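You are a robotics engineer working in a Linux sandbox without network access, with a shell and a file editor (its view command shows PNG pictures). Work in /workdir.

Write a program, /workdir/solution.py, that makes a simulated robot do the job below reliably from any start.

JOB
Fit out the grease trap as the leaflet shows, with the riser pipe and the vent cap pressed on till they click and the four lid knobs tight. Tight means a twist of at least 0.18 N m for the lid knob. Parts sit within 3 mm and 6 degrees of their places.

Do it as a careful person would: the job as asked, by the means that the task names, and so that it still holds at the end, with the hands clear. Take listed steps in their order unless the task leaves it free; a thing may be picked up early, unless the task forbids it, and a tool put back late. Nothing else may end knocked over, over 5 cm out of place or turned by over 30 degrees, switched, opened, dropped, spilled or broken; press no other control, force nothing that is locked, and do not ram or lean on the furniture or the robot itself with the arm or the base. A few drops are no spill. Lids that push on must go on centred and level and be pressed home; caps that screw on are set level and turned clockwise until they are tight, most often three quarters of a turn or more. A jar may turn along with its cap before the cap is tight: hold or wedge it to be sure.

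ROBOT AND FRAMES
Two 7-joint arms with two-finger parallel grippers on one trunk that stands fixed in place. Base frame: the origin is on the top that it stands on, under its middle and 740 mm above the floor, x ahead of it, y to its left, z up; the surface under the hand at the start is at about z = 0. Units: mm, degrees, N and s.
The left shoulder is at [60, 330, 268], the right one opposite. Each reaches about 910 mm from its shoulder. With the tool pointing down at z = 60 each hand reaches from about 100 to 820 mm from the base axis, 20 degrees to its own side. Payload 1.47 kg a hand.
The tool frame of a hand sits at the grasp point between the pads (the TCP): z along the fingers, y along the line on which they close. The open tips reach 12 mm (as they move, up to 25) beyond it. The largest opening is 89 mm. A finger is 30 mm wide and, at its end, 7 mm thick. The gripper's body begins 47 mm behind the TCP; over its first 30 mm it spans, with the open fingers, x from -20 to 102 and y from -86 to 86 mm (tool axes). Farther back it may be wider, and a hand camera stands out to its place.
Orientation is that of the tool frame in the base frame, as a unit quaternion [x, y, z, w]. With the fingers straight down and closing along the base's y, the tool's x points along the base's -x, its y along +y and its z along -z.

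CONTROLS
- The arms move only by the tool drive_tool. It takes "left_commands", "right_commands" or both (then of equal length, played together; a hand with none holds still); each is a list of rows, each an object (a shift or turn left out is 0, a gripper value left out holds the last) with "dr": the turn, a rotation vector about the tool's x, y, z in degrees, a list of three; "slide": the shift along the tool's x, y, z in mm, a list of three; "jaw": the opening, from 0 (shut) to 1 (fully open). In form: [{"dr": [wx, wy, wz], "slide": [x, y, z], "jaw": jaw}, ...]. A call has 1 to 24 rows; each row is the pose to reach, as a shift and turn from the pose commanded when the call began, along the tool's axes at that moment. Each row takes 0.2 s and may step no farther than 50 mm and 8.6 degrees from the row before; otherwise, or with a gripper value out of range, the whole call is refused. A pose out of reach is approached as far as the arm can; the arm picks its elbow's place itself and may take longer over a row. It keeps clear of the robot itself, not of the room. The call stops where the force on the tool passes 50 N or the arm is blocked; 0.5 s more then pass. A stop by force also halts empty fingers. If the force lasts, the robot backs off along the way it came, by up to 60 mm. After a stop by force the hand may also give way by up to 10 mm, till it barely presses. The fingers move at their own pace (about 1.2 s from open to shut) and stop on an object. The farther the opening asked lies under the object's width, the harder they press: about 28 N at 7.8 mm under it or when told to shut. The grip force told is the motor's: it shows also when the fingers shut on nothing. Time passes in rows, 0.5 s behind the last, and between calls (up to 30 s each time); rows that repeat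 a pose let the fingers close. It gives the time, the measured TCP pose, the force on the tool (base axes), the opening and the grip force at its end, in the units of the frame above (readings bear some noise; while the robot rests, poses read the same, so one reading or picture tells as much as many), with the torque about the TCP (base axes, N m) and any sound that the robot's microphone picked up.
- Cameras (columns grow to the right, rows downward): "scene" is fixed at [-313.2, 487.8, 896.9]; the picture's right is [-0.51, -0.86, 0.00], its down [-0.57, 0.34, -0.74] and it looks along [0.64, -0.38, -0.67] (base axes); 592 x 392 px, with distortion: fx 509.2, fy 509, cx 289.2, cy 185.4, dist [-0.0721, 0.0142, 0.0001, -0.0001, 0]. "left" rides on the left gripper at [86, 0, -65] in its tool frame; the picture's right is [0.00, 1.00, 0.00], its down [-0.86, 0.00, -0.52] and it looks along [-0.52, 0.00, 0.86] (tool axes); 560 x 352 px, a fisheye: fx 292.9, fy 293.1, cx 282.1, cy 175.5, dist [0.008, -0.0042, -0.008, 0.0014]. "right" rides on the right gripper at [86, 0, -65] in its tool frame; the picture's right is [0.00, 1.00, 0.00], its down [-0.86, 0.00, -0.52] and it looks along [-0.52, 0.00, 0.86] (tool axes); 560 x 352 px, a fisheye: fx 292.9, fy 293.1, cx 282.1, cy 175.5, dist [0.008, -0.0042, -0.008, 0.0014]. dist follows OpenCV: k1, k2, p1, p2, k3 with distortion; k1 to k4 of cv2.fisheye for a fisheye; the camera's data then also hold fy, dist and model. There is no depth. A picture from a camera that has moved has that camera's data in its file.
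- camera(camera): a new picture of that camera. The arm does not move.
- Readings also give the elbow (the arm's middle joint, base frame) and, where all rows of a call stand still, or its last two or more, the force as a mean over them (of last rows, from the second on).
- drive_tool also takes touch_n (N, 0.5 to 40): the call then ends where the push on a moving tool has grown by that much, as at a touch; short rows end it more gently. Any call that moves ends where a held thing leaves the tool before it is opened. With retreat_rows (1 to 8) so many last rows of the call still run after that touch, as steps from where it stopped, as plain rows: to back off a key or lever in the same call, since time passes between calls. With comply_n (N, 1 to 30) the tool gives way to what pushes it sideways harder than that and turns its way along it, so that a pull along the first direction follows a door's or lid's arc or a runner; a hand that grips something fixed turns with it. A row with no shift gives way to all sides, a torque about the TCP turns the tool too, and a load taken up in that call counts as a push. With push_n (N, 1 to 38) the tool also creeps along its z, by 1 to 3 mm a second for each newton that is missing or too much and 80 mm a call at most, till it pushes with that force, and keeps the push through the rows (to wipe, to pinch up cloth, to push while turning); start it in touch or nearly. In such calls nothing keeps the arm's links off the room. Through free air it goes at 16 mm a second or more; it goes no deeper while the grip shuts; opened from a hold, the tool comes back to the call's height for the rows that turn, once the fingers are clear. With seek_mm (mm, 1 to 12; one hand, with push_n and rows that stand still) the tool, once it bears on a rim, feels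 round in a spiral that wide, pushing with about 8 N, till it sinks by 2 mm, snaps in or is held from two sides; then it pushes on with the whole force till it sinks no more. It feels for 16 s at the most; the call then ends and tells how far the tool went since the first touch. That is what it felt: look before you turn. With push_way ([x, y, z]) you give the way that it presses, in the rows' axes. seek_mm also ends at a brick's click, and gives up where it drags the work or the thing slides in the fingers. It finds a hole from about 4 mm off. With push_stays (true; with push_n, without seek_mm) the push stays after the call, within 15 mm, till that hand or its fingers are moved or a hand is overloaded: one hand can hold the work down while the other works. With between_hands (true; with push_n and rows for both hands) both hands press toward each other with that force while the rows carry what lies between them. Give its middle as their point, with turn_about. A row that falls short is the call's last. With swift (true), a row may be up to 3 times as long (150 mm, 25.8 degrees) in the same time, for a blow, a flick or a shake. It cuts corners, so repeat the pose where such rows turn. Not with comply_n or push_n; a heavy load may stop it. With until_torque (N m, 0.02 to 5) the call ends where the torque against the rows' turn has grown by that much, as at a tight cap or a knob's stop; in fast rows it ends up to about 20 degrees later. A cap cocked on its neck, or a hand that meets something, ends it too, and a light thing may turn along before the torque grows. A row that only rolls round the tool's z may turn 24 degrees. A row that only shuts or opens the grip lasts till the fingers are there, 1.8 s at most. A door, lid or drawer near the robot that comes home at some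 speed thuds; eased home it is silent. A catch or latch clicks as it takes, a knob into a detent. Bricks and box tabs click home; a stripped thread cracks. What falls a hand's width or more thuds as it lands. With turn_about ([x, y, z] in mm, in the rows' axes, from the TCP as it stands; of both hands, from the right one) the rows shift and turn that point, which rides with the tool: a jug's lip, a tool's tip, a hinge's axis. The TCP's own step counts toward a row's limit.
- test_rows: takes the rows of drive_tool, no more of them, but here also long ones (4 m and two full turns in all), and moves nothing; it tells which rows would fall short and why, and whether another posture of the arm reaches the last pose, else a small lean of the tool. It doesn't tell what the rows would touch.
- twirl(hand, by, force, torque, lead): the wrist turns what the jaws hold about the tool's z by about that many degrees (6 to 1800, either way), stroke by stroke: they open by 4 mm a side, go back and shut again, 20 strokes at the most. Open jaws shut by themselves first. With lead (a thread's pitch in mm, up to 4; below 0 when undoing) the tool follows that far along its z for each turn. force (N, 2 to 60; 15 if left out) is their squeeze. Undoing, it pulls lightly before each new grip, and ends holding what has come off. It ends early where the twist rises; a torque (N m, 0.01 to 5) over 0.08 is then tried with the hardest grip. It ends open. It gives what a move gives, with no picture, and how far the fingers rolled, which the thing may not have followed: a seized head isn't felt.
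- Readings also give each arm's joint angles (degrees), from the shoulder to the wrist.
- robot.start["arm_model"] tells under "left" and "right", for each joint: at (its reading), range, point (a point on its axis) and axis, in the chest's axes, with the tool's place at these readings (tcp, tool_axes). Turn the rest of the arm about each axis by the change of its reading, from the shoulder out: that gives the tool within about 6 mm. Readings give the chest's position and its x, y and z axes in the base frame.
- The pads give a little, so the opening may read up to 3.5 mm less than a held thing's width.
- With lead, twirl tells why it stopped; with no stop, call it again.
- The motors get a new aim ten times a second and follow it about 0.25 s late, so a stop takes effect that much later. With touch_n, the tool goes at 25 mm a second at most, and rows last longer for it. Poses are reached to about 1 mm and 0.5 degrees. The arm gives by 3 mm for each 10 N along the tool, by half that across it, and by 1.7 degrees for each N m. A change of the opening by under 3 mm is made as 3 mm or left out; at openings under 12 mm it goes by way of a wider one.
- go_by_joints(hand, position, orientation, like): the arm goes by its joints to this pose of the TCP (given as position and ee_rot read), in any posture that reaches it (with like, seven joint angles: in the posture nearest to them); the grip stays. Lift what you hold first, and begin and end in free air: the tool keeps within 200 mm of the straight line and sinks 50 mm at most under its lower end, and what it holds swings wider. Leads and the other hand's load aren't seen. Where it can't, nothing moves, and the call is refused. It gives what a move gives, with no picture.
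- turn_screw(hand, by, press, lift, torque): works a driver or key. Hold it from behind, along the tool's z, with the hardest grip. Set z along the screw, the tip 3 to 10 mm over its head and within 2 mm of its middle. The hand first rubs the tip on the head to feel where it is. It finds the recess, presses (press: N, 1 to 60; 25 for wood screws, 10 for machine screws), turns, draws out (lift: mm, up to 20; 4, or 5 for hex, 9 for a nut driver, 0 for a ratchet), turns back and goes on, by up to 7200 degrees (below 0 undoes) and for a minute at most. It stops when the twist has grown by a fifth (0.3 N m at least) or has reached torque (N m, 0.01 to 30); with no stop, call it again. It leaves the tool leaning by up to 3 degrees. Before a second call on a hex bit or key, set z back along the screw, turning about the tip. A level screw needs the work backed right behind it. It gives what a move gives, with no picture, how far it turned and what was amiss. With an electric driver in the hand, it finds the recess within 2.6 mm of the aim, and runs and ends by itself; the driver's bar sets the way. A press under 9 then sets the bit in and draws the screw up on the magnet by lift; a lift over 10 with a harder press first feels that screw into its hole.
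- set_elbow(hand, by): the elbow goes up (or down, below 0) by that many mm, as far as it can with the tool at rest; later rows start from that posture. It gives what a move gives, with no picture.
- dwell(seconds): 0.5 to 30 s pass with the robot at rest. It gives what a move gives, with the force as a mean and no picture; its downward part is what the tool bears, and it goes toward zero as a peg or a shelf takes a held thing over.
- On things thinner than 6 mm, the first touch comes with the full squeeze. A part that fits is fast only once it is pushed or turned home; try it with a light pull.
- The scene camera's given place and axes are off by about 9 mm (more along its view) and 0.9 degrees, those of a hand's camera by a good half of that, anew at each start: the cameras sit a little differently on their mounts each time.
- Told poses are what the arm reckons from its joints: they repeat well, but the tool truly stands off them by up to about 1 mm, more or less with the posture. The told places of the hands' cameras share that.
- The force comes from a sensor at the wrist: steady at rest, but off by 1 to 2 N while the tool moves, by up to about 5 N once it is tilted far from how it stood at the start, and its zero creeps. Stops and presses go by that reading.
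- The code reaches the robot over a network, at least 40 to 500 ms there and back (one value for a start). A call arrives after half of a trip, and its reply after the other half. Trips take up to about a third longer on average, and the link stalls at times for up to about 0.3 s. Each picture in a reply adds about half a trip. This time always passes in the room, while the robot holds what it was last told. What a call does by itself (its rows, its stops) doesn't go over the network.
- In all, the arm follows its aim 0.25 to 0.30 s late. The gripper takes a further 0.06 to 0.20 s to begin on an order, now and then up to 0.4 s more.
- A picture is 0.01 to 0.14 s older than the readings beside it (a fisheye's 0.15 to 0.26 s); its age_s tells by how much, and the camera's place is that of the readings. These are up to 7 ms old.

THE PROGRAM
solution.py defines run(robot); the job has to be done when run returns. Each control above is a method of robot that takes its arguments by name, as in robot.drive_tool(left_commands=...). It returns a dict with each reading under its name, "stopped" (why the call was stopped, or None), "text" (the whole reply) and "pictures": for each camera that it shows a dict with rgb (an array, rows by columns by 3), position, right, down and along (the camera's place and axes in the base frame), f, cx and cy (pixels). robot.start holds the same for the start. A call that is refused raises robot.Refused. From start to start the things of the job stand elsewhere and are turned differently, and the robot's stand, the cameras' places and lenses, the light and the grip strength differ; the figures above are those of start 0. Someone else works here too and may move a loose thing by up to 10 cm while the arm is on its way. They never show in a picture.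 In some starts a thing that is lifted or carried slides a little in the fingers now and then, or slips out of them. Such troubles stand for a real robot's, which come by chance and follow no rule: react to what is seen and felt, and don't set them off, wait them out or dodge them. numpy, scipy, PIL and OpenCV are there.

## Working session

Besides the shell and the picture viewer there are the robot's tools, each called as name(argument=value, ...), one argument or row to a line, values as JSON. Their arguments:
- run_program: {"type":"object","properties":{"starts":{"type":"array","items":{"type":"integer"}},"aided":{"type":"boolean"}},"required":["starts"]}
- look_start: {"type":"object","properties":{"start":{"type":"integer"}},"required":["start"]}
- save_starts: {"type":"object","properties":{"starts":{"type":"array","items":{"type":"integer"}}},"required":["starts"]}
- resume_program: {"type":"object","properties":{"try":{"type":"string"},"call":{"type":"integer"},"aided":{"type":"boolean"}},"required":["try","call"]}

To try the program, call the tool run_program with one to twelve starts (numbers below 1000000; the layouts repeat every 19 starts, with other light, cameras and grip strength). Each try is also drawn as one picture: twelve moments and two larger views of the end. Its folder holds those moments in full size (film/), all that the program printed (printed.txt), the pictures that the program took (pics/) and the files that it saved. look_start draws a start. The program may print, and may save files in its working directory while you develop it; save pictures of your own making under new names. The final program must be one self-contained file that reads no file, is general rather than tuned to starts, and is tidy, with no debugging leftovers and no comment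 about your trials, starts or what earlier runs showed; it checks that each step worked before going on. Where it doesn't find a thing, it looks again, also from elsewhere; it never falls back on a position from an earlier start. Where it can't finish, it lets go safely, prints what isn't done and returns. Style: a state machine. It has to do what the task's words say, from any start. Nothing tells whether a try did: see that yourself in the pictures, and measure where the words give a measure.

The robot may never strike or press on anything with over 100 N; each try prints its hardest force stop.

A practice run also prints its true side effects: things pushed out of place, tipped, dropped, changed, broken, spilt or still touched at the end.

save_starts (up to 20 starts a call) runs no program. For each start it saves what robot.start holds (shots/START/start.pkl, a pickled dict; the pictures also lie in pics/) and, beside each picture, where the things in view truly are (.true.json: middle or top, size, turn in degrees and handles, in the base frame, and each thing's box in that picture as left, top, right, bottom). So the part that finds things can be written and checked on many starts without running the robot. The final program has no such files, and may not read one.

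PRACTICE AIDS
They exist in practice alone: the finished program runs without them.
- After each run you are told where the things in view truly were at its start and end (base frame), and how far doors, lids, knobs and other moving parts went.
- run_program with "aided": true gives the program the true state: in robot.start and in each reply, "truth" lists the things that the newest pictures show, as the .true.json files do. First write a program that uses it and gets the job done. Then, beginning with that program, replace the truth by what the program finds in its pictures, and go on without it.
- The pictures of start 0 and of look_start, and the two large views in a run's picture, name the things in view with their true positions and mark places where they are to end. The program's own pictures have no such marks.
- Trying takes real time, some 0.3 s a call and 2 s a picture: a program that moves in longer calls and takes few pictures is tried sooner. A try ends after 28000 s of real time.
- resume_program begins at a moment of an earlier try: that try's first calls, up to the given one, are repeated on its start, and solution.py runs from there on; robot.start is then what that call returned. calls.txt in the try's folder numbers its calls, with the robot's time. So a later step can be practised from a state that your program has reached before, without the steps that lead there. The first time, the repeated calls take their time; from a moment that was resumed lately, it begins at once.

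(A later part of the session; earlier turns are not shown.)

```bash
cd /workdir && cat src/l_eyes.py src/m_job.py
```

```text
# ---------------------------------------------------------------------------
# Looking
# ---------------------------------------------------------------------------

# Poses of the left hand (x, y, z, yaw, pitch) that show its half of the table; the right one mirrors them.
SURVEYS = (
    [(300, 120, 380, 90, 0), (450, 0, 380, 180, 0), (470, 340, 380, 180, 0), (420, 680, 380, 200, 0),
     (280, 560, 380, 90, -15), (300, 480, 380, 270, -5), (330, 100, 380, 270, -15), (300, 200, 360, 35, -20)],
    [(260, -30, 320, 180, 0), (400, 60, 340, 300, -15), (520, 260, 340, 240, -15), (520, 520, 320, 150, -15),
     (330, 720, 320, 160, -10), (160, 680, 320, 260, 0), (360, 330, 320, 140, 0), (260, 140, 320, 140, 0)],
)
LEAST_SUPPORT = 0.25
ROUND_PARTS = ("riser", "knob", "cap")


def colour_match(thing, T, views, others):
    """How much of what the views would show of the thing at T has its colour."""
    points, shares = apply(T, thing.model.skin + 0.15 * (thing.model.middle - thing.model.skin)), []
    for view in views:
        seen = points[view.sees(points, others)]
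        if len(seen):
            shares.append(sample(view.share(SIGNS[thing.name][0].colour), view.project(seen)[None])[0])
    return float(np.concatenate(shares).mean()) if shares else 0.0


def stood_on(T, ground):
    """The pose made level and set on the ground, where it is nearly so."""
    if tilt(T) < 2.5:
        T = flat(*T[:3, 3], bearing(T))
        return raised(T, ground - T[2, 3]) if abs(T[2, 3] - ground) < 3.5 else T
    return T


def distance(thing, a, b):
    """How far the thing's farthest point lies apart in two poses, its symmetry aside."""
    if thing.name in ROUND_PARTS:
        ends = [(0, 0, 0), 2 * thing.model.middle]
        return float(np.linalg.norm(apply(a, ends) - apply(b, ends), axis=1).max())
    count = PARTS[thing.name].symmetry if thing.name in PARTS else 1
    return float(min(np.linalg.norm(apply(a @ turn(z=360 * k / count), thing.model.skin) - apply(b, thing.model.skin), axis=1).max()
                     for k in range(count)))


class Eyes:
    def __init__(self, mover):
        self.mover, self.planner, self.hands = mover, mover.planner, mover.hands
        self.scene = self.planner.scene
        self.surveys = 0

    def survey(self):
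        """Pictures of the whole table, from other places than the last time."""
        views = []
        for hand in sorted(self.hands, key=lambda hand: hand.parked):
            for x, y, z, yaw, pitch in SURVEYS[self.surveys % len(SURVEYS)]:
                tool = tool_pose((x, y * hand.arm.side, z), yaw * hand.arm.side, pitch)
                try:
                    for posture in hand.arm.postures(tool)[:1]:
                        self.mover.go(hand, tool, posture)
                        if not hand.load:
                            hand.open_to(FULL_OPENING)
                        views.append(hand.look())
                except Setback as why:
                    print(f"A view was left out: {why}")
        self.surveys += 1
        return views

    def candidates(self, thing, views, masks, region, count):
        """Poses that the thing may have in the views, as (worth, support, pose), the likeliest first."""
        others, found = self.scene.solids([thing]), []
        stands_flat = thing.name not in PARTS
        freedom = PLANAR if stands_flat else LEVEL if thing.name in ("knob", "cap") else FREE
        for sign in SIGNS[thing.name]:
            for score, place in spot(sign, views, masks, 0 if stands_flat else BOARD_TOP / 2, region, count):
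                guesses = [place @ attitude for attitude in sign.attitudes]
                best = best_views(thing.model, guesses[0], views, others, 6)
                if best:
                    T, support = match(thing.model, guesses, best, others, freedom)[0]
                    found.append((score * support, support, T))
        return sorted(found, key=lambda candidate: -candidate[0])

    def take_stock(self):
        """Surveys the table, calibrates the cameras and notes where everything seems to be."""
        views = self.survey()
        for hand in self.hands:
            own = [view for view in views if view.camera is hand.camera]
            if len(own) < 4:
                raise Setback(f"the {hand.name} camera has too few views")
            calibrate(hand.camera, own)
        self.scene.map_table(views)
        masks = [view.clear_pixels(STAND) for view in views]
        for name, count in STOCK.items():
            things = self.scene.named(name)
            found = self.candidates(things[0], views, masks, self.scene.table, 2 * count)
            for thing, (worth, _, T) in zip(things, found):
                if worth > 0.1:
                    thing.pose = T
                    masks = [mask * view.clear_pixels(thing.solids) for mask, view in zip(masks, views)]
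        self.scene.racks = [box(10, 54, (0, 25)).moved(thing.pose) for thing in self.scene.things
                            if thing.name in SLOT_X and thing.pose is not None]

    def look_at(self, thing, hands, count=2, farther=0.0):
        for _ in range(4):
            hand, vantages = self.planner.vantages(thing, hands, count, farther)
            try:
                return [self.look_from(hand, *vantage) for vantage in vantages]
            except Setback as why:
                print(f"A view was left out: {why}")
        return []

    def look_from(self, hand, tool, posture):
        self.mover.go(hand, tool, posture)
        return hand.look()

    def inspect(self, thing, hands=None):
        """Looks closely where the thing is thought to be, and around; tells whether it was found."""
        farther = 0.0
        for _ in range(3):
            views = self.look_at(thing, hands or self.hands, 2 + bool(farther), farther)
            others = self.scene.solids([thing])
            masks = [view.clear_pixels(others) for view in views]
            near = np.linalg.norm(plane_grid(0, CELL)[..., :2] - thing.centre[:2], axis=-1) < 150 + farther
            found = self.candidates(thing, views, masks, self.scene.table & near, 2) if views else []
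            trace('inspect', thing, [(round(w, 2), round(s, 2)) for w, s, _ in found], T=found[0][2] if found else None)
            found = [T for worth, support, T in found if worth > 0.14 and support > LEAST_SUPPORT]
            if not found:
                if farther:
                    return False
                farther = 110.0
                continue
            before = thing.centre
            self.note(thing, found[0], views)
            if np.linalg.norm(thing.centre - before) < 35 and not farther:
                break
            farther = 0.0
        return True

    def search(self, thing):
        """Looks over the whole table for the thing, and closely at each likely place."""
        for _ in SURVEYS:
            thing.pose = None
            views = self.survey()
            masks = [view.clear_pixels(self.scene.solids()) for view in views]
            for worth, _, T in self.candidates(thing, views, masks, self.scene.table, 4)[:4]:
                self.scene.put(thing, T)
                if worth > 0.06 and self.inspect(thing):
                    return True
        thing.pose = None
        return False

    def note(self, thing, T, views):
        """Takes a fitted pose into the scene; for the riser, the views also tell which end has the socket."""
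        if thing.name == "riser":
            kept = distance(thing, T, thing.pose) < 12, distance(thing, T @ END_FOR_END, thing.pose) < 12
            thing.certainty *= kept[0] - kept[1]
            thing.certainty += socket_evidence(T, views, self.scene.solids([thing]))
            if thing.certainty < 0:
                T, thing.certainty = T @ END_FOR_END, -thing.certainty
            trace('socket', thing, round(thing.certainty, 1), T=T)
        self.scene.put(thing, stood_on(T, self.scene.ground(T[:3, 3])))

    def refit(self, thing, views, freedom):
        """The thing's pose refined in the views, or None where they don't show it there."""
        others = self.scene.solids([thing])
        T, support = fit_pose(thing.model, thing.pose, views, freedom, (8, 5, 3, 2, 2), others)
        colour = colour_match(thing, T, views, others)
        trace('refit', thing, (round(support, 2), round(colour, 2), round(distance(thing, T, thing.pose), 1)), T=T)
        return T if support > LEAST_SUPPORT and colour > 0.4 else None

    def refit_load(self, hand, view):
        """Measures how the load sits in the fingers."""
        bare = View(view.camera, view.rgb, view.tool, view.opening)
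        model, start = hand.load.model, view.tool @ hand.load_pose
        spin = 0 if hand.load.name in ROUND_PARTS else 1
        fits = [fit_pose(model, start, [bare], freedom, reaches, axes=view.tool[:3, :3]) for freedom, reaches in (
            ((5, 1, 0, 0, 0, spin), (6, 4, 2.5, 2)), ((5, 1, 5, spin, 5, spin), (12, 8, 5, 3, 2, 2)))]
        T, support = fits[1] if fits[1][1] > fits[0][1] + 0.08 else fits[0]
        trace('load', hand.load, [(round(s, 2), (np.r_[(inv(view.tool) @ P @ pose(model.middle))[:3, 3] - (hand.load_pose @ pose(model.middle))[:3, 3], rotvec(inv(view.tool) @ P @ inv(hand.load_pose))]).round(1).tolist()) for P, s in fits], T=T)
        if support > LEAST_SUPPORT:
            hand.load_pose = inv(view.tool) @ T


# ---------------------------------------------------------------------------
# The job, as a state machine
# ---------------------------------------------------------------------------

ORDER = ("riser", "inlet baffle", "outlet baffle", "basket", "lid", "knob", "cap")
TOUCH = 4.0                         # N
TIGHT, PROOF = 0.26, 0.21           # N m: the twist that knobs get, and the one that they must then withstand
MOST_SETBACKS = 8                   # for one part


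class State(Enum):
    SURVEY = auto()
    CHOOSE = auto()
    LOCATE = auto()
    PLAN = auto()
    PICK = auto()
    SET_DOWN = auto()
    INSERT = auto()
    PRESS = auto()
    SCREW = auto()
    VERIFY = auto()
    RECOVER = auto()
    FINISH = auto()
    END = auto()


class Job:
    """Each state is a method of the same name that gives the next state."""

    def __init__(self, robot):
        self.robot = robot
        self.scene = Scene()
        self.hands = [Hand(robot, name) for name in HANDS]
        self.planner = Planner(self.scene, self.hands)
        self.mover = Mover(self.planner)
        self.eyes = Eyes(self.mover)
        self.state = State.SURVEY
        self.thing = None           # the part at work
        self.transfer = None
        self.setbacks = 0

    def run(self):
        while self.state is not State.END:
            trace('state', self)
            try:
                self.state = getattr(self, self.state.name.lower())()
            except (Setback, self.robot.Refused) as why:
                print(f"Setback in {self.state.name}: {why}")
                self.setbacks += 1
                self.state = State.RECOVER if self.setbacks <= MOST_SETBACKS else State.FINISH

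    def survey(self):
        self.eyes.take_stock()
        for thing in self.scene.things:
            if thing.pose is None and thing.name != "knob":
                self.eyes.search(thing)
        return State.CHOOSE

    def choose(self):
        self.setbacks = 0
        self.planner.refused.clear()
        to_do = [thing for name in ORDER for thing in self.scene.named(name) if not thing.done]
        if not to_do:
            return State.FINISH
        self.thing = min((thing for thing in to_do if thing.name == to_do[0].name), key=lambda thing: thing.pose is None)
        return State.LOCATE

    def locate(self):
        self.find(self.thing)
        return State.PLAN

    def find(self, thing, hands=None):
        if not (thing.pose is not None and self.eyes.inspect(thing, hands)) and not self.eyes.search(thing):
            raise Setback(f"the {thing.name} is nowhere to be seen")

    def plan(self):
        self.transfer = self.planner.next_transfer(self.thing)
        if self.transfer is None:
            raise Setback(f"no hand can take the {self.thing.name} as it lies")
        trace('plan', self.transfer)
        if self.thing.name == "lid":
            self.find(self.scene.tank, [self.transfer.hand])
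        return State.PICK

    def pick(self):
        thing, hand, grip, reach = self.thing, self.transfer.hand, self.transfer.grip, self.transfer.pick
        planned = reach.tool @ inv(grip.tool)
        self.mover.go(hand, reach.above, reach.posture)
        hand.open_to(reach.opening)
        top = apply(thing.pose, thing.model.skin)[:, 2].max()
        hover = top + 18 - lowest(reach.tool, hand.skin(16)[:1] * 0 + (0, 0, tip_depth(reach.opening)))
        self.lower(hand, raised(reach.tool, hover))
        view = hand.look()
        stands = tilt(thing.pose) < 5 and thing.name in ROUND_PARTS
        T = self.eyes.refit(thing, [view], SLIDE if stands else PLANAR)
        if T is None:
            raise Setback(f"the {thing.name} is no longer where it was")
        change = T @ inv(thing.pose)
        self.eyes.note(thing, T, [view])
        if distance(thing, thing.pose, planned) > 7:
            raise Setback(f"the {thing.name} lies otherwise than planned for")
        tool = change @ reach.tool
        hand.move(raised(tool, hover))
        if not hand.move(tool, 10, touch_n=TOUCH) and hand.tool[2, 3] > tool[2, 3] + 2.5:
            self.planner.refused.append((hand, reach.above))
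            raise Setback(f"the hand met something above the {thing.name}")
        hand.open_to(0)
        trace('gripped', hand, hand.opening)
        if abs(hand.opening - grip.width) > 4.5:
            hand.open_to(reach.opening)
            raise Setback(f"the fingers did not get the {thing.name} properly")
        hand.load, hand.load_pose = thing, inv(grip.tool)
        thing.seat = None
        if not hand.move(raised(hand.aim, 30), 8, touch_n=18):
            self.check_load(hand)
        hand.rise()
        self.check_load(hand)
        return State.SET_DOWN if self.transfer.seat is None else State.INSERT

    def lower(self, hand, goal):
        """Goes down to a pose in free air, ready to stop at a touch."""
        if not hand.move(goal, 20, touch_n=TOUCH + 2):
            self.check_load(hand)
            raise Setback(f"the {hand.name} hand was stopped on its way down: {hand.stopped}")

    def check_load(self, hand):
        """Notes the loss of a thing that has slipped out of the fingers."""
        if hand.load and hand.opening < self.transfer.grip.width - 6:
            thing, below = hand.load, hand.tool @ hand.load_pose
            thing.pose, thing.certainty = raised(below, -below[2, 3]), 0.0
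            hand.load = None
            raise Setback(f"the {thing.name} slipped out of the fingers")

    def let_go(self, hand, opening):
        hand.load.pose, hand.load = hand.tool @ hand.load_pose, None
        hand.open_to(opening)

    def set_down(self):
        thing, hand, reach = self.thing, self.transfer.hand, self.transfer.place
        self.mover.go(hand, reach.above, reach.posture)
        view = hand.look()
        self.check_load(hand)
        self.eyes.refit_load(hand, view)
        tool = self.transfer.goal @ inv(hand.load_pose)
        self.lower(hand, raised(tool, 15))
        hand.move(raised(tool, -5), 2, touch_n=2.5)
        self.check_load(hand)
        trace('set down', hand, (hand.tool[2, 3] - tool[2, 3]).round(1))
        self.let_go(hand, reach.opening + 4)
        hand.move(raised(hand.aim, 40), 10)
        hand.rise()
        return State.LOCATE

    def insert(self):
        thing, hand, reach, seat = self.thing, self.transfer.hand, self.transfer.place, self.transfer.seat
        tank, part = self.scene.tank, self.thing.part
        seat = seat @ turn(z=bearing(inv(tank.pose @ seat) @ self.transfer.goal))
        self.mover.go(hand, reach.above, reach.posture)
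        for height in (part.entry + 10, part.entry + 6):
            view = hand.look()
            self.check_load(hand)
            self.eyes.refit_load(hand, view)
            if thing.name != "lid":
                T = self.eyes.refit(tank, [view], PLANAR)
                if T is None:
                    raise Setback("the tank is no longer where it was")
                self.scene.put(tank, T)
            tool = tank.pose @ seat @ inv(hand.load_pose)
            if height > part.entry + 6:
                hand.move(raised(tool, hand.aim[2, 3] - tool[2, 3]))
            self.lower(hand, raised(tool, height))
        hand.move(raised(tool, -3), 5, touch_n=TOUCH)
        self.check_load(hand)
        short = hand.tool[2, 3] - tool[2, 3]
        trace('inserted', hand, short.round(1))
        if short > max(part.slack, part.entry - 6 - (part.entry > 50) * 10):
            hand.drive([{}] * 3, push_n=8, seek_mm=4, push_way=list(-hand.aim[2, :3]))
            hand.move(raised(hand.aim, -part.entry), 5, touch_n=TOUCH)
            short = hand.tool[2, 3] - tool[2, 3]
            trace('sought', hand, short.round(1))
        if short > part.slack:
            raise Setback(f"the {thing.name} did not go in")
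        if thing.name == "riser":
            hand.drive([{}] * 5, push_n=12, push_way=list(-hand.aim[2, :3]))
            trace('pushed', hand, (hand.tool[2, 3] - tool[2, 3]).round(1))
        self.let_go(hand, reach.opening)
        thing.seat = self.transfer.seat
        if thing.name == "lid":
            tank.model = MODELS["closed tank"]
        hand.move(raised(hand.aim, 30), 10)
        hand.rise()
        return self.after_seating()

    def after_seating(self):
        return {"riser": State.PRESS, "cap": State.PRESS, "knob": State.SCREW}.get(self.thing.name, State.VERIFY)

    def come_down_on(self, thing, height, openings):
        """Brings a hand to hover over a seated part; gives the hand and the pose with the tips at that height on it."""
        tank = self.scene.tank
        thing.pose = tank.pose @ raised(thing.seat, thing.part.slack / 2)
        hand, reach = self.planner.from_above(thing, (0, 0, height), openings)
        if hand is None:
            raise Setback(f"no hand can get at the {thing.name} from above")
        self.mover.go(hand, reach.above, reach.posture)
        hand.open_to(openings[0])
        self.lower(hand, raised(reach.tool, 2 * thing.model.middle[2] - height + 22))
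        T = self.eyes.refit(tank, [hand.look()], PLANAR)
        if T is None:
            raise Setback("the tank is no longer where it was")
        self.scene.put(tank, T)
        tool = pose(apply(thing.pose, (0, 0, height + tip_depth(openings[1]))), reach.tool[:3, :3])
        hand.move(raised(tool, hand.aim[2, 3] - tool[2, 3]))
        return hand, tool

    def press(self):
        thing = self.thing
        opening = 25 if thing.name == "riser" else 0
        hand, tool = self.come_down_on(thing, 2 * thing.model.middle[2], (opening, opening))
        clicks = hand.clicks
        hand.move(raised(tool, -4), 5, touch_n=TOUCH)
        trace('press touch', hand, (hand.tool[2, 3] - tool[2, 3]).round(1))
        for force in (14, 24, 32, 38):
            hand.drive([{}] * 6, push_n=force)
            trace('press', hand, (force, (hand.tool[2, 3] - tool[2, 3]).round(1), hand.clicks - clicks, hand.force, hand.opening))
            if hand.clicks > clicks:
                break
        hand.move(raised(hand.tool, 20), 5)
        hand.rise()
        if hand.clicks == clicks:
            raise Setback(f"the {thing.name} did not click")
        return State.VERIFY

    def screw(self):
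        thing = self.thing
        hand, tool = self.come_down_on(thing, 9, (44, 27))
        self.lower(hand, raised(tool, 3.5))
        for _ in range(4):
            hand.twirl(by=1800, force=20, torque=TIGHT, lead=1.0)
            trace('twirl', hand, (hand.stopped, (hand.tool[2, 3] - tool[2, 3]).round(1), hand.joints[6]))
            if "torque" in hand.stopped:
                break
        hand.open_to(0)
        before = hand.aim
        hand.drive([{"dr": [0, 0, 1.5 * k]} for k in range(1, 17)], until_torque=PROOF)
        trace('proof', hand, (hand.stopped, hand.moment, hand.opening, rotvec(inv(before) @ hand.tool).round(1)))
        tight = "torque" in hand.stopped
        hand.open_to(44)
        hand.move(raised(hand.aim, 30), 10)
        hand.rise()
        if not tight:
            raise Setback("the knob is not tight")
        return State.VERIFY

    def verify(self):
        thing, tank = self.thing, self.scene.tank
        self.scene.put(tank, tank.pose)
        views = self.eyes.look_at(thing, self.hands)
        T = self.eyes.refit(tank, views, PLANAR)
        if T is not None:
            self.scene.put(tank, T)
        self.eyes.refit(thing, views, FREE)
        thing.done = True
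        return State.CHOOSE

    def recover(self):
        for hand in self.hands:
            self.check_load(hand)
            hand.rise()
        if any(hand.load for hand in self.hands):
            return State.SET_DOWN if self.transfer.seat is None else State.INSERT
        if self.thing is None:
            return State.SURVEY
        return State.LOCATE if self.thing.seat is None else self.after_seating()

    def finish(self):
        for hand in self.hands:
            try:
                self.mover.park(hand)
            except Setback as why:
                print(why)
        undone = [thing.name for name in ORDER for thing in self.scene.named(name) if not thing.done]
        print("Not done: " + ", ".join(undone) if undone else "The grease trap is fitted out.")
        return State.END
```

```bash
cd /workdir && cat devrun.py devlog.py rl.py dv.py sim0.py cfg.txt; ls runs
```

```text
import os, time, traceback
_G = {}
NM = {'grease trap tank':'tank','inlet baffle':'inlet baffle','outlet baffle':'outlet baffle','strainer basket':'basket','trap lid':'lid','riser pipe':'riser','lid knob':'knob','vent cap':'cap','leaflet':'leaflet'}
def _last(key):
    for n,k,r in reversed(_G['robot']._log):
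        if r.get(key) is not None: return r[key]
def trace(tag, who, info='', T=None):
    rb=_G.get('robot')
    if rb is None: return
    calls=_G.get('base',0)+sum(1 for n,k,r in rb._log if n not in('start','note'))
    if tag=='state':
        print('[%d t%.0f cpu%.0f] %s %s'%(calls,_last('time_s'),time.process_time(),who.state.name,who.thing.name if who.thing else ''))
        if _G.get('save',True):
            hs=[who]+who.hands
            for h in hs: h.robot=None
            _G.setdefault('cps',{})[calls]=_pickle.dumps(_plain(who))
            for h in hs: h.robot=rb
        if who.state.name==_G.get('stop'): who.state=State.FINISH
        return
    if tag=='plan':
        p=who; print('   plan',p.hand.name,'lean',p.grip.lean,'w',p.grip.width,'cost %.1f (%.1f %.1f)'%(p.cost,p.pick.cost,p.place.cost),'op',p.pick.opening,p.place.opening,'seat' if p.seat is not None else 'spot',p.goal[:3,3].round(),'tilt %d'%tilt(p.goal)); return
    extra=''
    if T is not None:
        name=who.name.replace('closed ',''); C=apply(T,MODELS[name].middle); extra='at %s t%.1f'%(C.round(1),tilt(T))
        tr=[t for t in (_last('truth') or []) if NM.get(t['name'])==name]
        if tr:
            t=min(tr,key=lambda t:np.linalg.norm(C-t['centre'])); extra+=' err %s true t%s'%((C-t['centre']).round(1),t['tilt'])
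            if name not in ROUND_PARTS: extra+=' dyaw %.1f'%wrap(bearing(T)-t['yaw'],180 if name not in('tank','lid') else 360)
    print('   %d'%calls,tag,who.name,str(info).replace('np.float64',''),extra)
def _plain(job):
    sc=job.scene; idx=lambda t: None if t is None else sc.things.index(t)
    tr=job.transfer
    return dict(things=[dict(vars(t),model=t.name) for t in sc.things],scene={k:v for k,v in vars(sc).items() if k in('table','bare')},
        solids={k:[(s.frame,s.half,s.round) for s in getattr(sc,k)] for k in('boards','racks','clutter')},
        hands=[dict({k:v for k,v in vars(h).items() if k not in('robot','arm','camera','load')},load=idx(h.load),mount=h.camera.mount,gains=h.camera.gains) for h in job.hands],
        job={k:v for k,v in vars(job).items() if isinstance(v,(int,float,str,bool))},state=job.state.name,thing=idx(job.thing),surveys=job.eyes.surveys,
        transfer=tr and dict(hand=job.hands.index(tr.hand),grip=vars(tr.grip),pick=vars(tr.pick),place=vars(tr.place),seat=tr.seat))
def _restore(job,d):
    sc=job.scene; th=lambda i: None if i is None else sc.things[i]
    for t,v in zip(sc.things,d['things']): vars(t).update(v,model=MODELS[v['model']])
    vars(sc).update(d['scene']); vars(sc).update({k:[Solid(*s) for s in v] for k,v in d['solids'].items()})
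    for h,v in zip(job.hands,d['hands']):
        v=dict(v); h.camera.mount,h.camera.gains=v.pop('mount'),v.pop('gains'); vars(h).update(v,load=th(v['load']))
    vars(job).update(d['job']); job.state=State[d['state']]; job.thing=th(d['thing']); job.eyes.surveys=d['surveys']; t=d['transfer']
    job.transfer=t and Transfer(job.hands[t['hand']],Grip(**t['grip']),Reach(**t['pick']),Reach(**t['place']),t['seat'])
def run(robot):
    np.set_printoptions(suppress=True,precision=2,linewidth=170)
    rb=_G['robot']=Logged(robot); cfg=eval(open('/workdir/cfg.txt').read()); _G.update(cfg)
    try:
        if cfg.get('resume'):
            d,call=cfg['resume']; _G['base']=call; first=_pickle.load(open(f'/workdir/runs/{d}/first.pkl','rb')); rb.start=first
            _G['cps']={k:v for k,v in _pickle.load(open(f'/workdir/runs/{d}/cps.pkl','rb')).items() if k<=call}
        _pickle.dump(rb.start,open('first.pkl','wb'))
        job=Job(rb)
        if cfg.get('resume'): _restore(job,_pickle.loads(_G['cps'][call]))
        job.run()
    except Exception: traceback.print_exc(); print(traceback.format_exc())
    finally:
        rb.save(); _pickle.dump(_G.get('cps',{}),open('cps.pkl','wb'))
import pickle as _pickle
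class Logged:
    def __init__(s,robot):
        s._r=robot; s.start=robot.start; s.Refused=robot.Refused; s._log=[('start',{},robot.start)]
    def __getattr__(s,name):
        f=getattr(s._r,name)
        def call(**kw):
            try: r=f(**kw)
            except s._r.Refused as e:
                s._log.append((name,kw,{'refused':str(e)})); raise
            s._log.append((name,kw,r)); return r
        return call
    def note(s,tag,**kw): s._log.append(('note',dict(tag=tag,**kw),{}))
    def save(s):
        out=[]
        for n,k,r in s._log:
            r=dict(r)
            if r.get('pictures'):
                r['pictures']={c:dict(p,rgb=cv2.imencode('.png',p['rgb'])[1]) for c,p in r['pictures'].items()}
            out.append((n,k,r))
        _pickle.dump(out,open('log.pkl','wb'))
import pickle,cv2,numpy as np
def readlog(d):
    L=pickle.load(open(d+'/log.pkl','rb'))
    for n,k,r in L:
        for c,p in (r.get('pictures') or {}).items(): p['rgb']=cv2.imdecode(p['rgb'],1)
    return L
import os; os.system('sh /workdir/mklib.sh')
from lib import *
from rl import readlog
import pickle,time,sys
np.set_printoptions(suppress=True,precision=2,linewidth=170)
def tool_of(r,h): return pose(r[h+'_position'],Rotation.from_quat(r[h+'_ee_rot']).as_matrix())
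def dataset(d,cal=True):
    L=readlog(d); cams={h:Camera(L[0][2]['pictures'][h]) for h in HANDS}; V=[]; note={}; truth=None
    for n,k,r in L:
        if 'left_position' in r: last=r
        if n=='note':
            note=k
            if k['tag']=='truth': truth=k['things']
        if n=='camera' and k['camera'] in HANDS:
            h=k['camera']; v=View(cams[h],r['pictures'][h]['rgb'],tool_of(last,h),last[h+'_opening']); v.hand=h; v.note=note; v.tag=note.get('tag'); v.truth=r.get('truth'); V.append(v)
    if cal:
        f=d+'/cal.pkl'
        if not os.path.exists(f):
            for h in HANDS: calibrate(cams[h],[v for v in V if v.hand==h and v.tag=='survey'])
            pickle.dump({h:(c.mount,c.gains) for h,c in cams.items()},open(f,'wb'))
        for h,(m,g) in pickle.load(open(f,'rb')).items(): cams[h].mount,cams[h].gains=m,g
    return V,cams,truth,L
def six(T): return np.r_[T[:3,3],rotvec(T)]
DS=[f'runs/007_start{s}' for s in [0,1,3,4,5,6,7,10,13,17]]
def rect(v,T,ra,rb,res,grid=20,gain=1):
    # plane z=0 of T
    A,B=np.meshgrid(np.arange(ra[0],ra[1],res*np.sign(ra[1]-ra[0])),np.arange(rb[0],rb[1],res*np.sign(rb[1]-rb[0])))
    uv=v.project(apply(T,np.stack([A,B,0*A],-1))).astype(np.float32)
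    im=cv2.remap(v.rgb,uv,None,cv2.INTER_CUBIC)[...,::-1].copy()
    im=(255*(im/255.)**(1/gain)).astype(np.uint8); ov=im.copy()
    for x in range(-1000,1000,grid):
        i=np.argmin(abs(A[0]-x))
        if abs(A[0,i]-x)<res: cv2.line(ov,(i,0),(i,9999),(255,255,0),1); cv2.putText(im,str(x),(i+1,10),0,0.33,(0,0,255),1)
        i=np.argmin(abs(B[:,0]-x))
        if abs(B[i,0]-x)<res: cv2.line(ov,(0,i),(9999,i),(255,255,0),1); cv2.putText(im,str(x),(0,i-1),0,0.33,(0,0,255),1)
    return cv2.addWeighted(im,0.8,ov,0.2,0)
def grid(ims,c,name='v.png'):
    h=max(i.shape[0] for i in ims); w=max(i.shape[1] for i in ims)
    ims=[np.pad(i,((0,h-i.shape[0]),(0,w-i.shape[1]),(0,0))) for i in ims]
    while len(ims)%c: ims.append(ims[0]*0)
    cv2.imwrite('/workdir/'+name,np.vstack([np.hstack(ims[k:k+c]) for k in range(0,len(ims),c)]))
def draw(v,items,zoom=3,size=None,centre=None,gain=1.0):
    P=[v.project(apply(T,m.outline(T,v)[:,:3])) for m,T in items]
    A=np.vstack(P) if P else np.zeros((0,2))
    if centre is None: centre=(A.min(0)+A.max(0))/2 if len(A) else np.array([280,176])
    if size is None: size=(np.ptp(A,axis=0)+16) if len(A) else (100,100)
    size=np.array(size,float)*np.ones(2); o=np.array(centre)-size/2
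    im=cv2.warpAffine(v.rgb[...,::-1],np.array([[zoom,0,-o[0]*zoom],[0,zoom,-o[1]*zoom]]),tuple((size*zoom).astype(int)),flags=cv2.INTER_CUBIC)
    im=(255*(im/255.)**(1/gain)).astype(np.uint8)
    for k,p in enumerate(P):
        for x,y in (p-o)*zoom: cv2.circle(im,(int(x*16),int(y*16)),12,[(255,0,255),(0,255,0),(255,255,0)][k%3],-1,cv2.LINE_AA,4)
    return im
def fitdims(make,p,T,views,freedom,reaches=(4,3,2,2,1.5),sig=3.0):
    # make(params)->Model ; joint fit of dims and pose (world-frame twist about T origin)
    names=list(p); x=np.r_[[p[n] for n in names],np.zeros(6)].astype(float); x0=x.copy(); n=len(names)
    P=lambda x: pose(T[:3,3])@twist(x[n:])@pose(rotation=T[:3,:3])
    def alledges(x,v):
        m=make(**dict(zip(names,x))); eye=apply(inv(P(x)),v.eye[:3,3])
        return placed(P(x),np.vstack([m.edges]+[flanks(b,eye,1e9) if 0 else np.vstack([flanks(b,eye,b.half[2]*2/8.01)]) for b in m.barrels])),m
    for reach in reaches:
        data=[]
        for v in views:
            E,m=alledges(x,v); seen=v.sees(E[:,:3])
            for s in moved(m.solids,P(x)): seen&=~s.hides(E[:,:3],v.eye[:3,3],-0.45)
            if seen.sum()>5: data.append((v,seen,*search_edges(v,v.tones,E[seen],reach)))
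        def res(x): return np.concatenate([np.sum((v.project(alledges(x,v)[0][seen,:3])-f)*nn,1)*np.sqrt(s) for v,seen,f,nn,s in data]+[(x-x0)[:n]/sig,x[n:]/(np.array(freedom)+1e-4)/3])
        r=least_squares(res,x,loss='soft_l1',f_scale=0.3,max_nfev=6); x=r.x
    print({a:round(float(b),2) for a,b in zip(names,x)},'pose',P(x)[:3,3],rotvec(P(x)),'res',np.median(abs(r.fun)).round(2))
    return make(**dict(zip(names,x))),P(x)
def L(a,b,n): 
    return line(a,b,np.linalg.norm(np.subtract(a,b))/(n+.01))
def RC(x,y,z,n,m,x0=0):
    c=[(x0-x,-y,z),(x0+x,-y,z),(x0+x,y,z),(x0-x,y,z)]
    return np.vstack([L(c[i-1],c[i],n if i%2 else m) for i in range(4)])
def WF(x,y,z0,z1,n,m,k):
    return np.vstack([RC(x,y,z0,n,m),RC(x,y,z1,n,m)]+[L((a*x,b*y,z0),(a*x,b*y,z1),k) for a in(-1,1) for b in (-1,1)])
NM={'grease trap tank':'tank','inlet baffle':'inlet baffle','outlet baffle':'outlet baffle','strainer basket':'basket','trap lid':'lid','riser pipe':'riser','lid knob':'knob','vent cap':'cap','leaflet':'leaflet'}
from dv import *
import json,glob
class FakeRobot:
    def __init__(s,n): s.start=pickle.load(open(f'shots/{n}/start.pkl','rb'))
def truth_of(s):
    th={}
    for f in glob.glob(f'shots/{s}/pics/*.true.json'):
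        for t in json.load(open(f))['things']: th[(t['name'],tuple(t['centre']))]=t
    return list(th.values())
def true_pose(t,flip=False):
    n=NM[t['name']]; m=MODELS[n]; C=np.array(t['centre'],float)
    if n=='leaflet': return flat(*C[:2],0,t['yaw']+90)@shift(x=-96.5)
    if t['tilt']>30: return pose(C)@turn(z=t['yaw']+180*flip)@turn(y=90)@pose(-m.middle)
    return flat(*C[:2],t['foot_top_z'][0],t['yaw'])
def make(s,flip=False):
    r=FakeRobot(s); hands=[Hand(r,h) for h in HANDS]; sc=Scene(); sc.clutter=[]; tr=truth_of(s)
    for t in tr:
        n=NM.get(t['name'])
        if n:
            th=[x for x in sc.named(n) if x.pose is None]
            if th: th[0].pose=true_pose(t,flip)
        elif 'board' in t['name'] and 'size' in t: sc.boards.append(box(t['size'][0]/2,t['size'][1]/2,(0,8)).moved(flat(*t['centre'][:2],0,t['yaw'])))
    for th in sc.things:
        if 'baffle' in th.name: sc.racks.append(box(9.5,54,(0,25)).moved(th.pose))
    g=plane_grid(0,CELL); y0=sc.tank.pose[1,3]
    sc.table=(g[...,0]>-60)&(g[...,0]<700)&(g[...,1]>min(-420,y0-600))&(g[...,1]<max(420,y0+520)); sc.bare=sc.table.copy()
    for b in sc.boards: sc.bare&=b.distance(g+UP)>0
    for h in hands: h.joints=h.arm.rest_posture; h.parked=True
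    return sc,hands,Planner(sc,hands)
def desc(p): return '%s lean%d cost %.1f(%.1f,%.1f) op%d'%(p.hand.name[0],p.grip.lean,p.cost,p.pick.cost,p.place.cost,p.pick.opening)+('' if p.seat is not None else ' ->spot %s t%d'%(p.goal[:2,3].round(),tilt(p.goal)))
if __name__=='__main__':
  for s in map(int,sys.argv[1:]):
    for flip in (0,1):
        sc,hands,P=make(s,flip); print('START',s,flip,[t.name for t in sc.things if t.pose is None])
        for n in ['riser','inlet baffle','outlet baffle','basket','lid','knob','cap'][:1 if flip else 9]:
            for th in sc.named(n):
                if th.pose is None: continue
                for k in range(4):
                    t0=time.time(); h,vs=P.vantages(th,hands,2); t1=time.time(); p=P.next_transfer(th)
                    (not p or p.cost>12 or len(vs)<2) and print('  ',n,'vant',h.name[0],len(vs),'%.1fs'%(t1-t0),desc(p) if p else 'NO PLAN !!!!!','%.1fs'%(time.time()-t1))
                    if not p: break
                    for a in hands: a.parked=a is not p.hand; a.joints=a.arm.rest_posture
                    for q,load in ((p.pick.posture,None),(p.place.posture,th)):
                        p.hand.load,p.hand.load_pose=load,inv(p.grip.tool); q0=p.hand.joints; r=P.route(p.hand,q); p.hand.joints=q
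                        if r is None: print('      route None',q0.round(),q.round())
                    p.hand.load=None
                    th.pose=p.goal
                    if p.seat is not None:
                        th.seat=p.seat; sc.put(sc.tank,sc.tank.pose)
                        if n=='knob':
                            h,r=P.from_above(th,(0,0,13),(45,27)); h or print('NO SCREW')
                        break
dict()
002_start12
003_start0
004_start0
005_start0
006_start2
007_start0
007_start1
007_start10
007_start13
007_start17
007_start3
007_start4
007_start5
007_start6
007_start7
008_start0
009_start38
010_start38
011_start38
012_start38
013_start38
014_start19
014_start28
```

```bash
cd /workdir && ls runs/014_start19 runs/014_start19/film | head -60; cat runs/014_start19/printed.txt | cut -c1-260
```

```text
runs/014_start19:
calls.txt
cps.pkl
film
film.png
first.pkl
log.pkl
pics
printed.txt
solution.py

runs/014_start19/film:
00_0s.png
01_23s.png
02_51s.png
03_80s.png
04_136s.png
05_172s.png
06_222s.png
07_287s.png
08_357s.png
09_443s.png
10_561s.png
11_692s.png
[0 t0 cpu0] SURVEY 
[53 t81 cpu31] CHOOSE 
[53 t81 cpu31] LOCATE riser
   59 inspect riser [(0.35, 0.57), (0.14, 0.24)] at [317.  165.6  34.6] t0.3 err [-0.   0.6  0.6] true t0
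   59 socket riser 1.5 at [317.  165.6  34.6] t0.3 err [-0.   0.6  0.6] true t0
[59 t123 cpu33] PLAN riser
   plan right lean 0 w 37 cost 2.8 (1.7 1.2) op 56 48 seat [ 335. -150.   60.] tilt 0
[59 t123 cpu33] PICK riser
   64 refit riser (0.47, 0.99, 1.3) at [317.3 164.4  34. ] t0.0 err [ 0.3 -0.6  0. ] true t0
   64 socket riser 3.4 at [317.3 164.4  34. ] t0.0 err [ 0.3 -0.6  0. ] true t0
   67 gripped right 37.1 
[69 t144 cpu33] INSERT riser
   72 load riser [(0.63, [-0.4, 0.6, -0.0, -0.0, -0.0, 0.0]), (0.71, [0.3, 0.6, -0.7, -0.0, 0.1, 0.0])] at [ 334.7 -150.1  211.8] t0.2 err [-0.3  0.9 -0.2] true t0
   72 refit tank (0.73, 0.99, 0.9) at [334.7 -59.4  67. ] t0.0 err [-0.3  0.6  0. ] true t0 dyaw 0.0
   76 load riser [(0.62, [-0.0, 0.1, 0.0, 0.0, -0.0, -0.0]), (0.62, [0.2, 0.1, -0.2, -0.0, 0.1, 0.0])] at [ 334.6 -149.4  104.9] t0.1 err [-0.4  0.6  0.9] true t0
   76 refit tank (0.58, 0.82, 1.3) at [334.5 -59.2  67. ] t0.0 err [-0.5  0.8  0. ] true t0 dyaw 0.3
   78 inserted right 1.5 
   79 pushed right 1.4 
Setback in INSERT: the right hand was stopped on its way up: out of reach
[82 t164 cpu34] RECOVER riser
[83 t165 cpu34] PRESS riser
   88 refit tank (0.64, 0.91, 0.6) at [334.6 -59.3  67. ] t0.0 err [-0.4  0.7  0. ] true t0 dyaw 0.2
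   90 press touch right 1.9 
   91 press right (14, (1.6), 0, array([-3.2, -2.3, 12.3]), 25.6) 
   92 press right (24, (0.1), 1, array([-5. , -5.7, 23.6]), 25.9) 
[94 t180 cpu34] VERIFY riser
   100 refit tank (0.53, 1.0, 1.8) at [335.6 -59.3  67. ] t0.0 err [0.6 0.7 0. ] true t0 dyaw -0.1
   100 refit riser (0.6, 1.0, 1.1) at [ 335.5 -149.7   81. ] t0.6 err [0.5 0.3 1. ] true t0
[100 t193 cpu34] CHOOSE riser
[100 t193 cpu34] LOCATE inlet baffle
   108 inspect inlet baffle [(0.49, 0.6)] at [396.6 345.6  59.7] t0.5 err [0.6 0.6 0.7] true t0 dyaw 0.2
[108 t208 cpu35] PLAN inlet baffle
   plan left lean 0 w 12 cost 2.7 (1.7 1.0) op 31 23 seat [336. -14.  13.] tilt 0
[108 t208 cpu35] PICK inlet baffle
   113 refit inlet baffle (0.73, 0.64, 1.5) at [396.9 344.8  59. ] t0.0 err [ 0.9 -0.2 -0. ] true t0 dyaw 0.0
   116 gripped left 11.9 
[118 t227 cpu35] INSERT inlet baffle
   121 load inlet baffle [(0.57, [-0.5, 0.5, -0.0, 0.0, -0.0, -0.0]), (0.7, [-1.1, 0.3, 3.8, 0.4, -0.1, 0.1])] at [336.5 -14.5 231.5] t0.5 err [ 1.5  0.5 -1.5] true t0 dyaw -0.1
   121 refit tank (0.68, 1.0, 1.4) at [335.3 -60.   67. ] t0.0 err [0.3 0.  0. ] true t0 dyaw 0.1
   125 load inlet baffle [(0.6, [0.0, 0.0, 0.0, -0.0, 0.0, -0.0]), (0.59, [1.4, 0.2, -0.6, -0.2, 1.0, 0.1])] at [335.7 -14.9 179.3] t0.3 err [ 0.7  0.1 -0.7] true t0 dyaw -0.0
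   125 refit tank (0.67, 1.0, 0.3) at [335.4 -59.8  67. ] t0.0 err [0.4 0.2 0. ] true t0 dyaw 0.1
   127 inserted left -1.5 
[130 t247 cpu36] VERIFY inlet baffle
   136 refit tank (0.63, 1.0, 0.9) at [334.9 -60.1  67. ] t0.0 err [-0.1 -0.1  0. ] true t0 dyaw -0.1
   136 refit inlet baffle (0.59, 0.62, 3.1) at [335.2 -16.4  62.2] t1.8 err [ 0.2 -1.4  0.2] true t0 dyaw -0.2
[136 t258 cpu36] CHOOSE inlet baffle
[136 t258 cpu36] LOCATE outlet baffle
   142 inspect outlet baffle [(0.17, 0.23)] at [407.  294.7  56.3] t1.1 err [ 0.  -1.3 -0.7] true t0 dyaw 6.5
   151 inspect outlet baffle [(0.47, 0.57)] at [407.4 296.3  56.8] t0.4 err [ 0.4  0.3 -0.2] true t0 dyaw -0.3
   157 inspect outlet baffle [(0.18, 0.24), (0.06, 0.24)] at [398.1 294.4  49.2] t4.3 err [-8.9 -1.6 -7.8] true t0 dyaw 6.6
[157 t293 cpu40] PLAN outlet baffle
   plan left lean 0 w 12 cost 7.1 (1.5 5.5) op 31 19 seat [ 335. -110.   13.] tilt 0
[157 t293 cpu40] PICK outlet baffle
   162 refit outlet baffle (0.68, 0.64, 0.9) at [407.4 295.7  57. ] t0.0 err [ 0.4 -0.3  0. ] true t0 dyaw 0.1
   165 gripped left 11.9 
[167 t312 cpu40] INSERT outlet baffle
   170 load outlet baffle [(0.53, [-1.3, 0.5, 0.0, 0.0, -0.0, -0.2]), (0.69, [-1.2, 0.3, 5.2, 0.3, -0.6, -0.0])] at [ 336.2 -109.6  228.9] t0.7 err [ 1.2  0.4 -1.1] true t0 dyaw -0.1
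   170 refit tank (0.77, 1.0, 0.4) at [335.2 -60.   67. ] t0.0 err [0.2 0.  0. ] true t0 dyaw -0.0
   174 load outlet baffle [(0.56, [0.1, 0.0, 0.0, 0.0, -0.0, 0.0]), (0.57, [0.9, 0.2, -0.3, -0.2, 0.8, 0.0])] at [ 334.6 -109.9  177.1] t0.1 err [ 0.6  1.1 -0.9] true t0 dyaw -0.1
   174 refit tank (0.75, 1.0, 0.9) at [335.1 -59.3  67. ] t0.0 err [0.1 0.7 0. ] true t0 dyaw 0.1
   176 inserted left -1.1 
[179 t332 cpu40] VERIFY outlet baffle
   185 refit tank (0.69, 1.0, 1.3) at [335.  -60.4  67. ] t0.0 err [-0.  -0.4  0. ] true t0 dyaw -0.0
   185 refit outlet baffle (0.63, 0.66, 2.5) at [ 335.7 -109.6   60.2] t1.1 err [0.7 0.4 0.2] true t0 dyaw 0.0
[185 t340 cpu41] CHOOSE outlet baffle
[185 t340 cpu41] LOCATE basket
   191 inspect basket [(0.38, 0.57)] at [430.9 209.4  56.7] t0.8 err [ 0.9  0.4 -2.3] true t0 dyaw -0.2
[191 t348 cpu43] PLAN basket
   plan left lean 0 w 12 cost 3.0 (1.4 1.7) op 31 23 seat [335.  26.  13.] tilt 0
[191 t348 cpu43] PICK basket
   196 refit basket (0.68, 0.99, 1.1) at [430.8 209.8  58.5] t0.0 err [ 0.8  0.8 -0.5] true t0 dyaw 0.1
   199 gripped left 11.9 
[201 t373 cpu43] INSERT basket
   204 load basket [(0.67, [-0.9, 0.7, -0.0, -0.0, 0.0, -0.2]), (0.66, [-0.8, 0.6, 0.3, 0.2, -0.2, -0.1])] at [336.2  26.8 235.4] t0.2 err [1.2 0.8 0.4] true t0 dyaw 0.2
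   204 refit tank (0.57, 1.0, 1.4) at [335.3 -59.5  67. ] t0.0 err [0.3 0.5 0. ] true t0 dyaw 0.1
   208 load basket [(0.67, [0.0, -0.0, -0.0, -0.0, -0.0, 0.1]), (0.67, [0.2, -0.1, 0.0, 0.4, -0.3, 0.2])] at [334.9  26.6 178.7] t0.2 err [0.9 0.6 0.7] true t0 dyaw 0.1
   208 refit tank (0.61, 1.0, 0.4) at [335.  -59.2  67. ] t0.0 err [0.  0.8 0. ] true t0 dyaw 0.2
   210 inserted left -0.1 
[213 t393 cpu43] VERIFY basket
   219 refit tank (0.69, 0.79, 1.0) at [334.7 -59.9  67. ] t0.0 err [-0.3  0.1  0. ] true t0 dyaw 0.0
   219 refit basket (0.66, 0.86, 1.6) at [333.3  25.7  61.3] t0.5 err [-0.7 -0.3 -0.7] true t0 dyaw -0.0
[219 t402 cpu44] CHOOSE basket
[219 t402 cpu44] LOCATE lid
   227 inspect lid [(0.68, 0.74)] at [ 318.9 -395.4   38.6] t0.3 err [-0.1 -0.4  0.6] true t0 dyaw 179.6
[227 t416 cpu46] PLAN lid
   plan right lean 0 w 11 cost 4.9 (4.0 0.9) op 30 22 seat [335. -60. 119.] tilt 0
   233 inspect tank [(0.5, 0.6)] at [335.3 -59.6  67. ] t0.0 err [0.3 0.4 0. ] true t0 dyaw 0.0
[233 t427 cpu49] PICK lid
   238 refit lid (0.7, 0.94, 1.2) at [ 320.  -395.    38.6] t0.0 err [1.  0.  0.6] true t0 dyaw 179.6
   241 gripped right 11.9 
[243 t447 cpu49] INSERT lid
   246 load lid [(0.47, [0.1, 0.6, -0.0, 0.0, -0.0, -0.1]), (0.5, [0.1, 0.5, 0.1, -0.1, 0.2, 0.0])] at [334.7 -60.2 204.8] t0.3 err [-0.3 -0.2  0.8] true t0 dyaw -179.7
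   250 load lid [(0.46, [-0.0, -0.0, -0.0, 0.0, 0.0, 0.0]), (0.48, [-0.0, -0.1, 0.1, -0.0, 0.2, 0.1])] at [335.2 -59.7 163.1] t0.3 err [-0.8  0.3  1.1] true t0 dyaw -179.8
   252 inserted right 0.8 
[255 t463 cpu49] VERIFY lid
   255 refit closed tank (0.0, 0.0, 0.0) at [335.3 -59.6  67. ] t0.0 err [0.3 0.4 0. ] true t0 dyaw 0.0
   255 refit lid (0.0, 0.0, 0.0) at [335.3 -59.6 137.5] t0.0 err [-0.7  0.4 -0.5] true t0 dyaw -180.0
[255 t463 cpu49] CHOOSE lid
[255 t463 cpu49] LOCATE knob
A view was left out: it found no way there; nothing moved
A view was left out: it found no way there; nothing moved
A view was left out: it found no way there; nothing moved
A view was left out: it found no way there; nothing moved
   259 inspect knob [] 
   271 inspect knob [(0.36, 0.77), (0.1, 0.34)] at [199.2 313.4  17.7] t0.0 err [ 0.2  0.4 -0.3] true t0
   277 inspect knob [(0.33, 0.56)] at [194.8 310.5  13. ] t0.0 err [-4.2 -2.5 -5. ] true t0
[277 t491 cpu52] PLAN knob
   plan right lean 0 w 27 cost 7.6 (2.9 4.2) op 46 38 seat [ 250. -160.  124.] tilt 0
[277 t491 cpu57] PICK knob
Setback in PICK: it found no way there; nothing moved
[283 t507 cpu57] RECOVER knob
[283 t507 cpu57] LOCATE knob
A view was left out: it found no way there; nothing moved
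   291 inspect knob [(0.31, 0.53)] at [192.1 318.2  11.6] t0.0 err [-6.9  5.2 -6.4] true t0
[291 t521 cpu59] PLAN knob
   plan right lean 0 w 27 cost 9.0 (4.8 4.2) op 46 38 seat [ 250. -160.  124.] tilt 0
[291 t521 cpu65] PICK knob
Setback in PICK: it found no way there; nothing moved
[293 t532 cpu65] RECOVER knob
[293 t532 cpu65] LOCATE knob
   299 inspect knob [(0.32, 0.53)] at [194.8 315.7  14.6] t0.0 err [-4.2  2.7 -3.4] true t0
[299 t542 cpu66] PLAN knob
   plan right lean 15 w 27 cost 6.6 (1.4 3.7) op 46 38 seat [ 420. -160.  124.] tilt 0
[299 t542 cpu76] PICK knob
Setback in PICK: it found no way there; nothing moved
[300 t542 cpu76] RECOVER knob
[300 t542 cpu76] LOCATE knob
   308 inspect knob [(0.37, 0.69)] at [198.6 314.2  18.5] t0.0 err [-0.4  1.2  0.5] true t0
[308 t570 cpu77] PLAN knob
   plan right lean 15 w 27 cost 6.7 (1.5 3.7) op 46 38 seat [ 420. -160.  124.] tilt 0
[308 t570 cpu88] PICK knob
Setback in PICK: it found no way there; nothing moved
[309 t570 cpu88] RECOVER knob
[309 t570 cpu88] LOCATE knob
   317 inspect knob [(0.28, 0.51)] at [192.  317.4  12. ] t0.0 err [-7.   4.4 -6. ] true t0
[317 t598 cpu89] PLAN knob
   plan right lean 0 w 27 cost 8.7 (4.5 4.2) op 46 38 seat [ 250. -160.  124.] tilt 0
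[317 t598 cpu95] PICK knob
Setback in PICK: it found no way there; nothing moved
[318 t598 cpu95] RECOVER knob
[318 t598 cpu95] LOCATE knob
   324 inspect knob [(0.32, 0.55)] at [195.5 315.4  15.6] t0.0 err [-3.5  2.4 -2.4] true t0
[324 t610 cpu96] PLAN knob
   plan right lean 15 w 27 cost 6.7 (1.5 3.7) op 46 38 seat [ 420. -160.  124.] tilt 0
[324 t610 cpu106] PICK knob
Setback in PICK: it found no way there; nothing moved
[325 t610 cpu106] RECOVER knob
[325 t610 cpu106] LOCATE knob
   333 inspect knob [(0.26, 0.49)] at [194.7 320.2  11.8] t0.0 err [-4.3  7.2 -6.2] true t0
[333 t638 cpu107] PLAN knob
   plan right lean 0 w 27 cost 7.9 (3.7 4.2) op 46 38 seat [ 250. -160.  124.] tilt 0
[333 t638 cpu113] PICK knob
Setback in PICK: it found no way there; nothing moved
[335 t647 cpu113] RECOVER knob
[335 t647 cpu113] LOCATE knob
   341 inspect knob [(0.38, 0.65)] at [197.4 314.2  17.5] t0.0 err [-1.6  1.2 -0.5] true t0
[341 t654 cpu114] PLAN knob
   plan right lean -15 w 27 cost 7.2 (1.8 3.9) op 46 38 seat [ 250. -160.  124.] tilt 0
[341 t654 cpu127] PICK knob
Setback in PICK: it found no way there; nothing moved
[342 t654 cpu127] RECOVER knob
[342 t654 cpu127] LOCATE knob
   349 inspect knob [(0.28, 0.52)] at [192.  316.9  12.2] t0.0 err [-7.   3.9 -5.8] true t0
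[349 t678 cpu128] PLAN knob
   plan right lean 0 w 27 cost 9.1 (4.9 4.2) op 46 38 seat [ 250. -160.  124.] tilt 0
[349 t678 cpu134] PICK knob
Setback in PICK: it found no way there; nothing moved
[351 t687 cpu134] FINISH knob
Not done: knob, knob, knob, knob, cap
```

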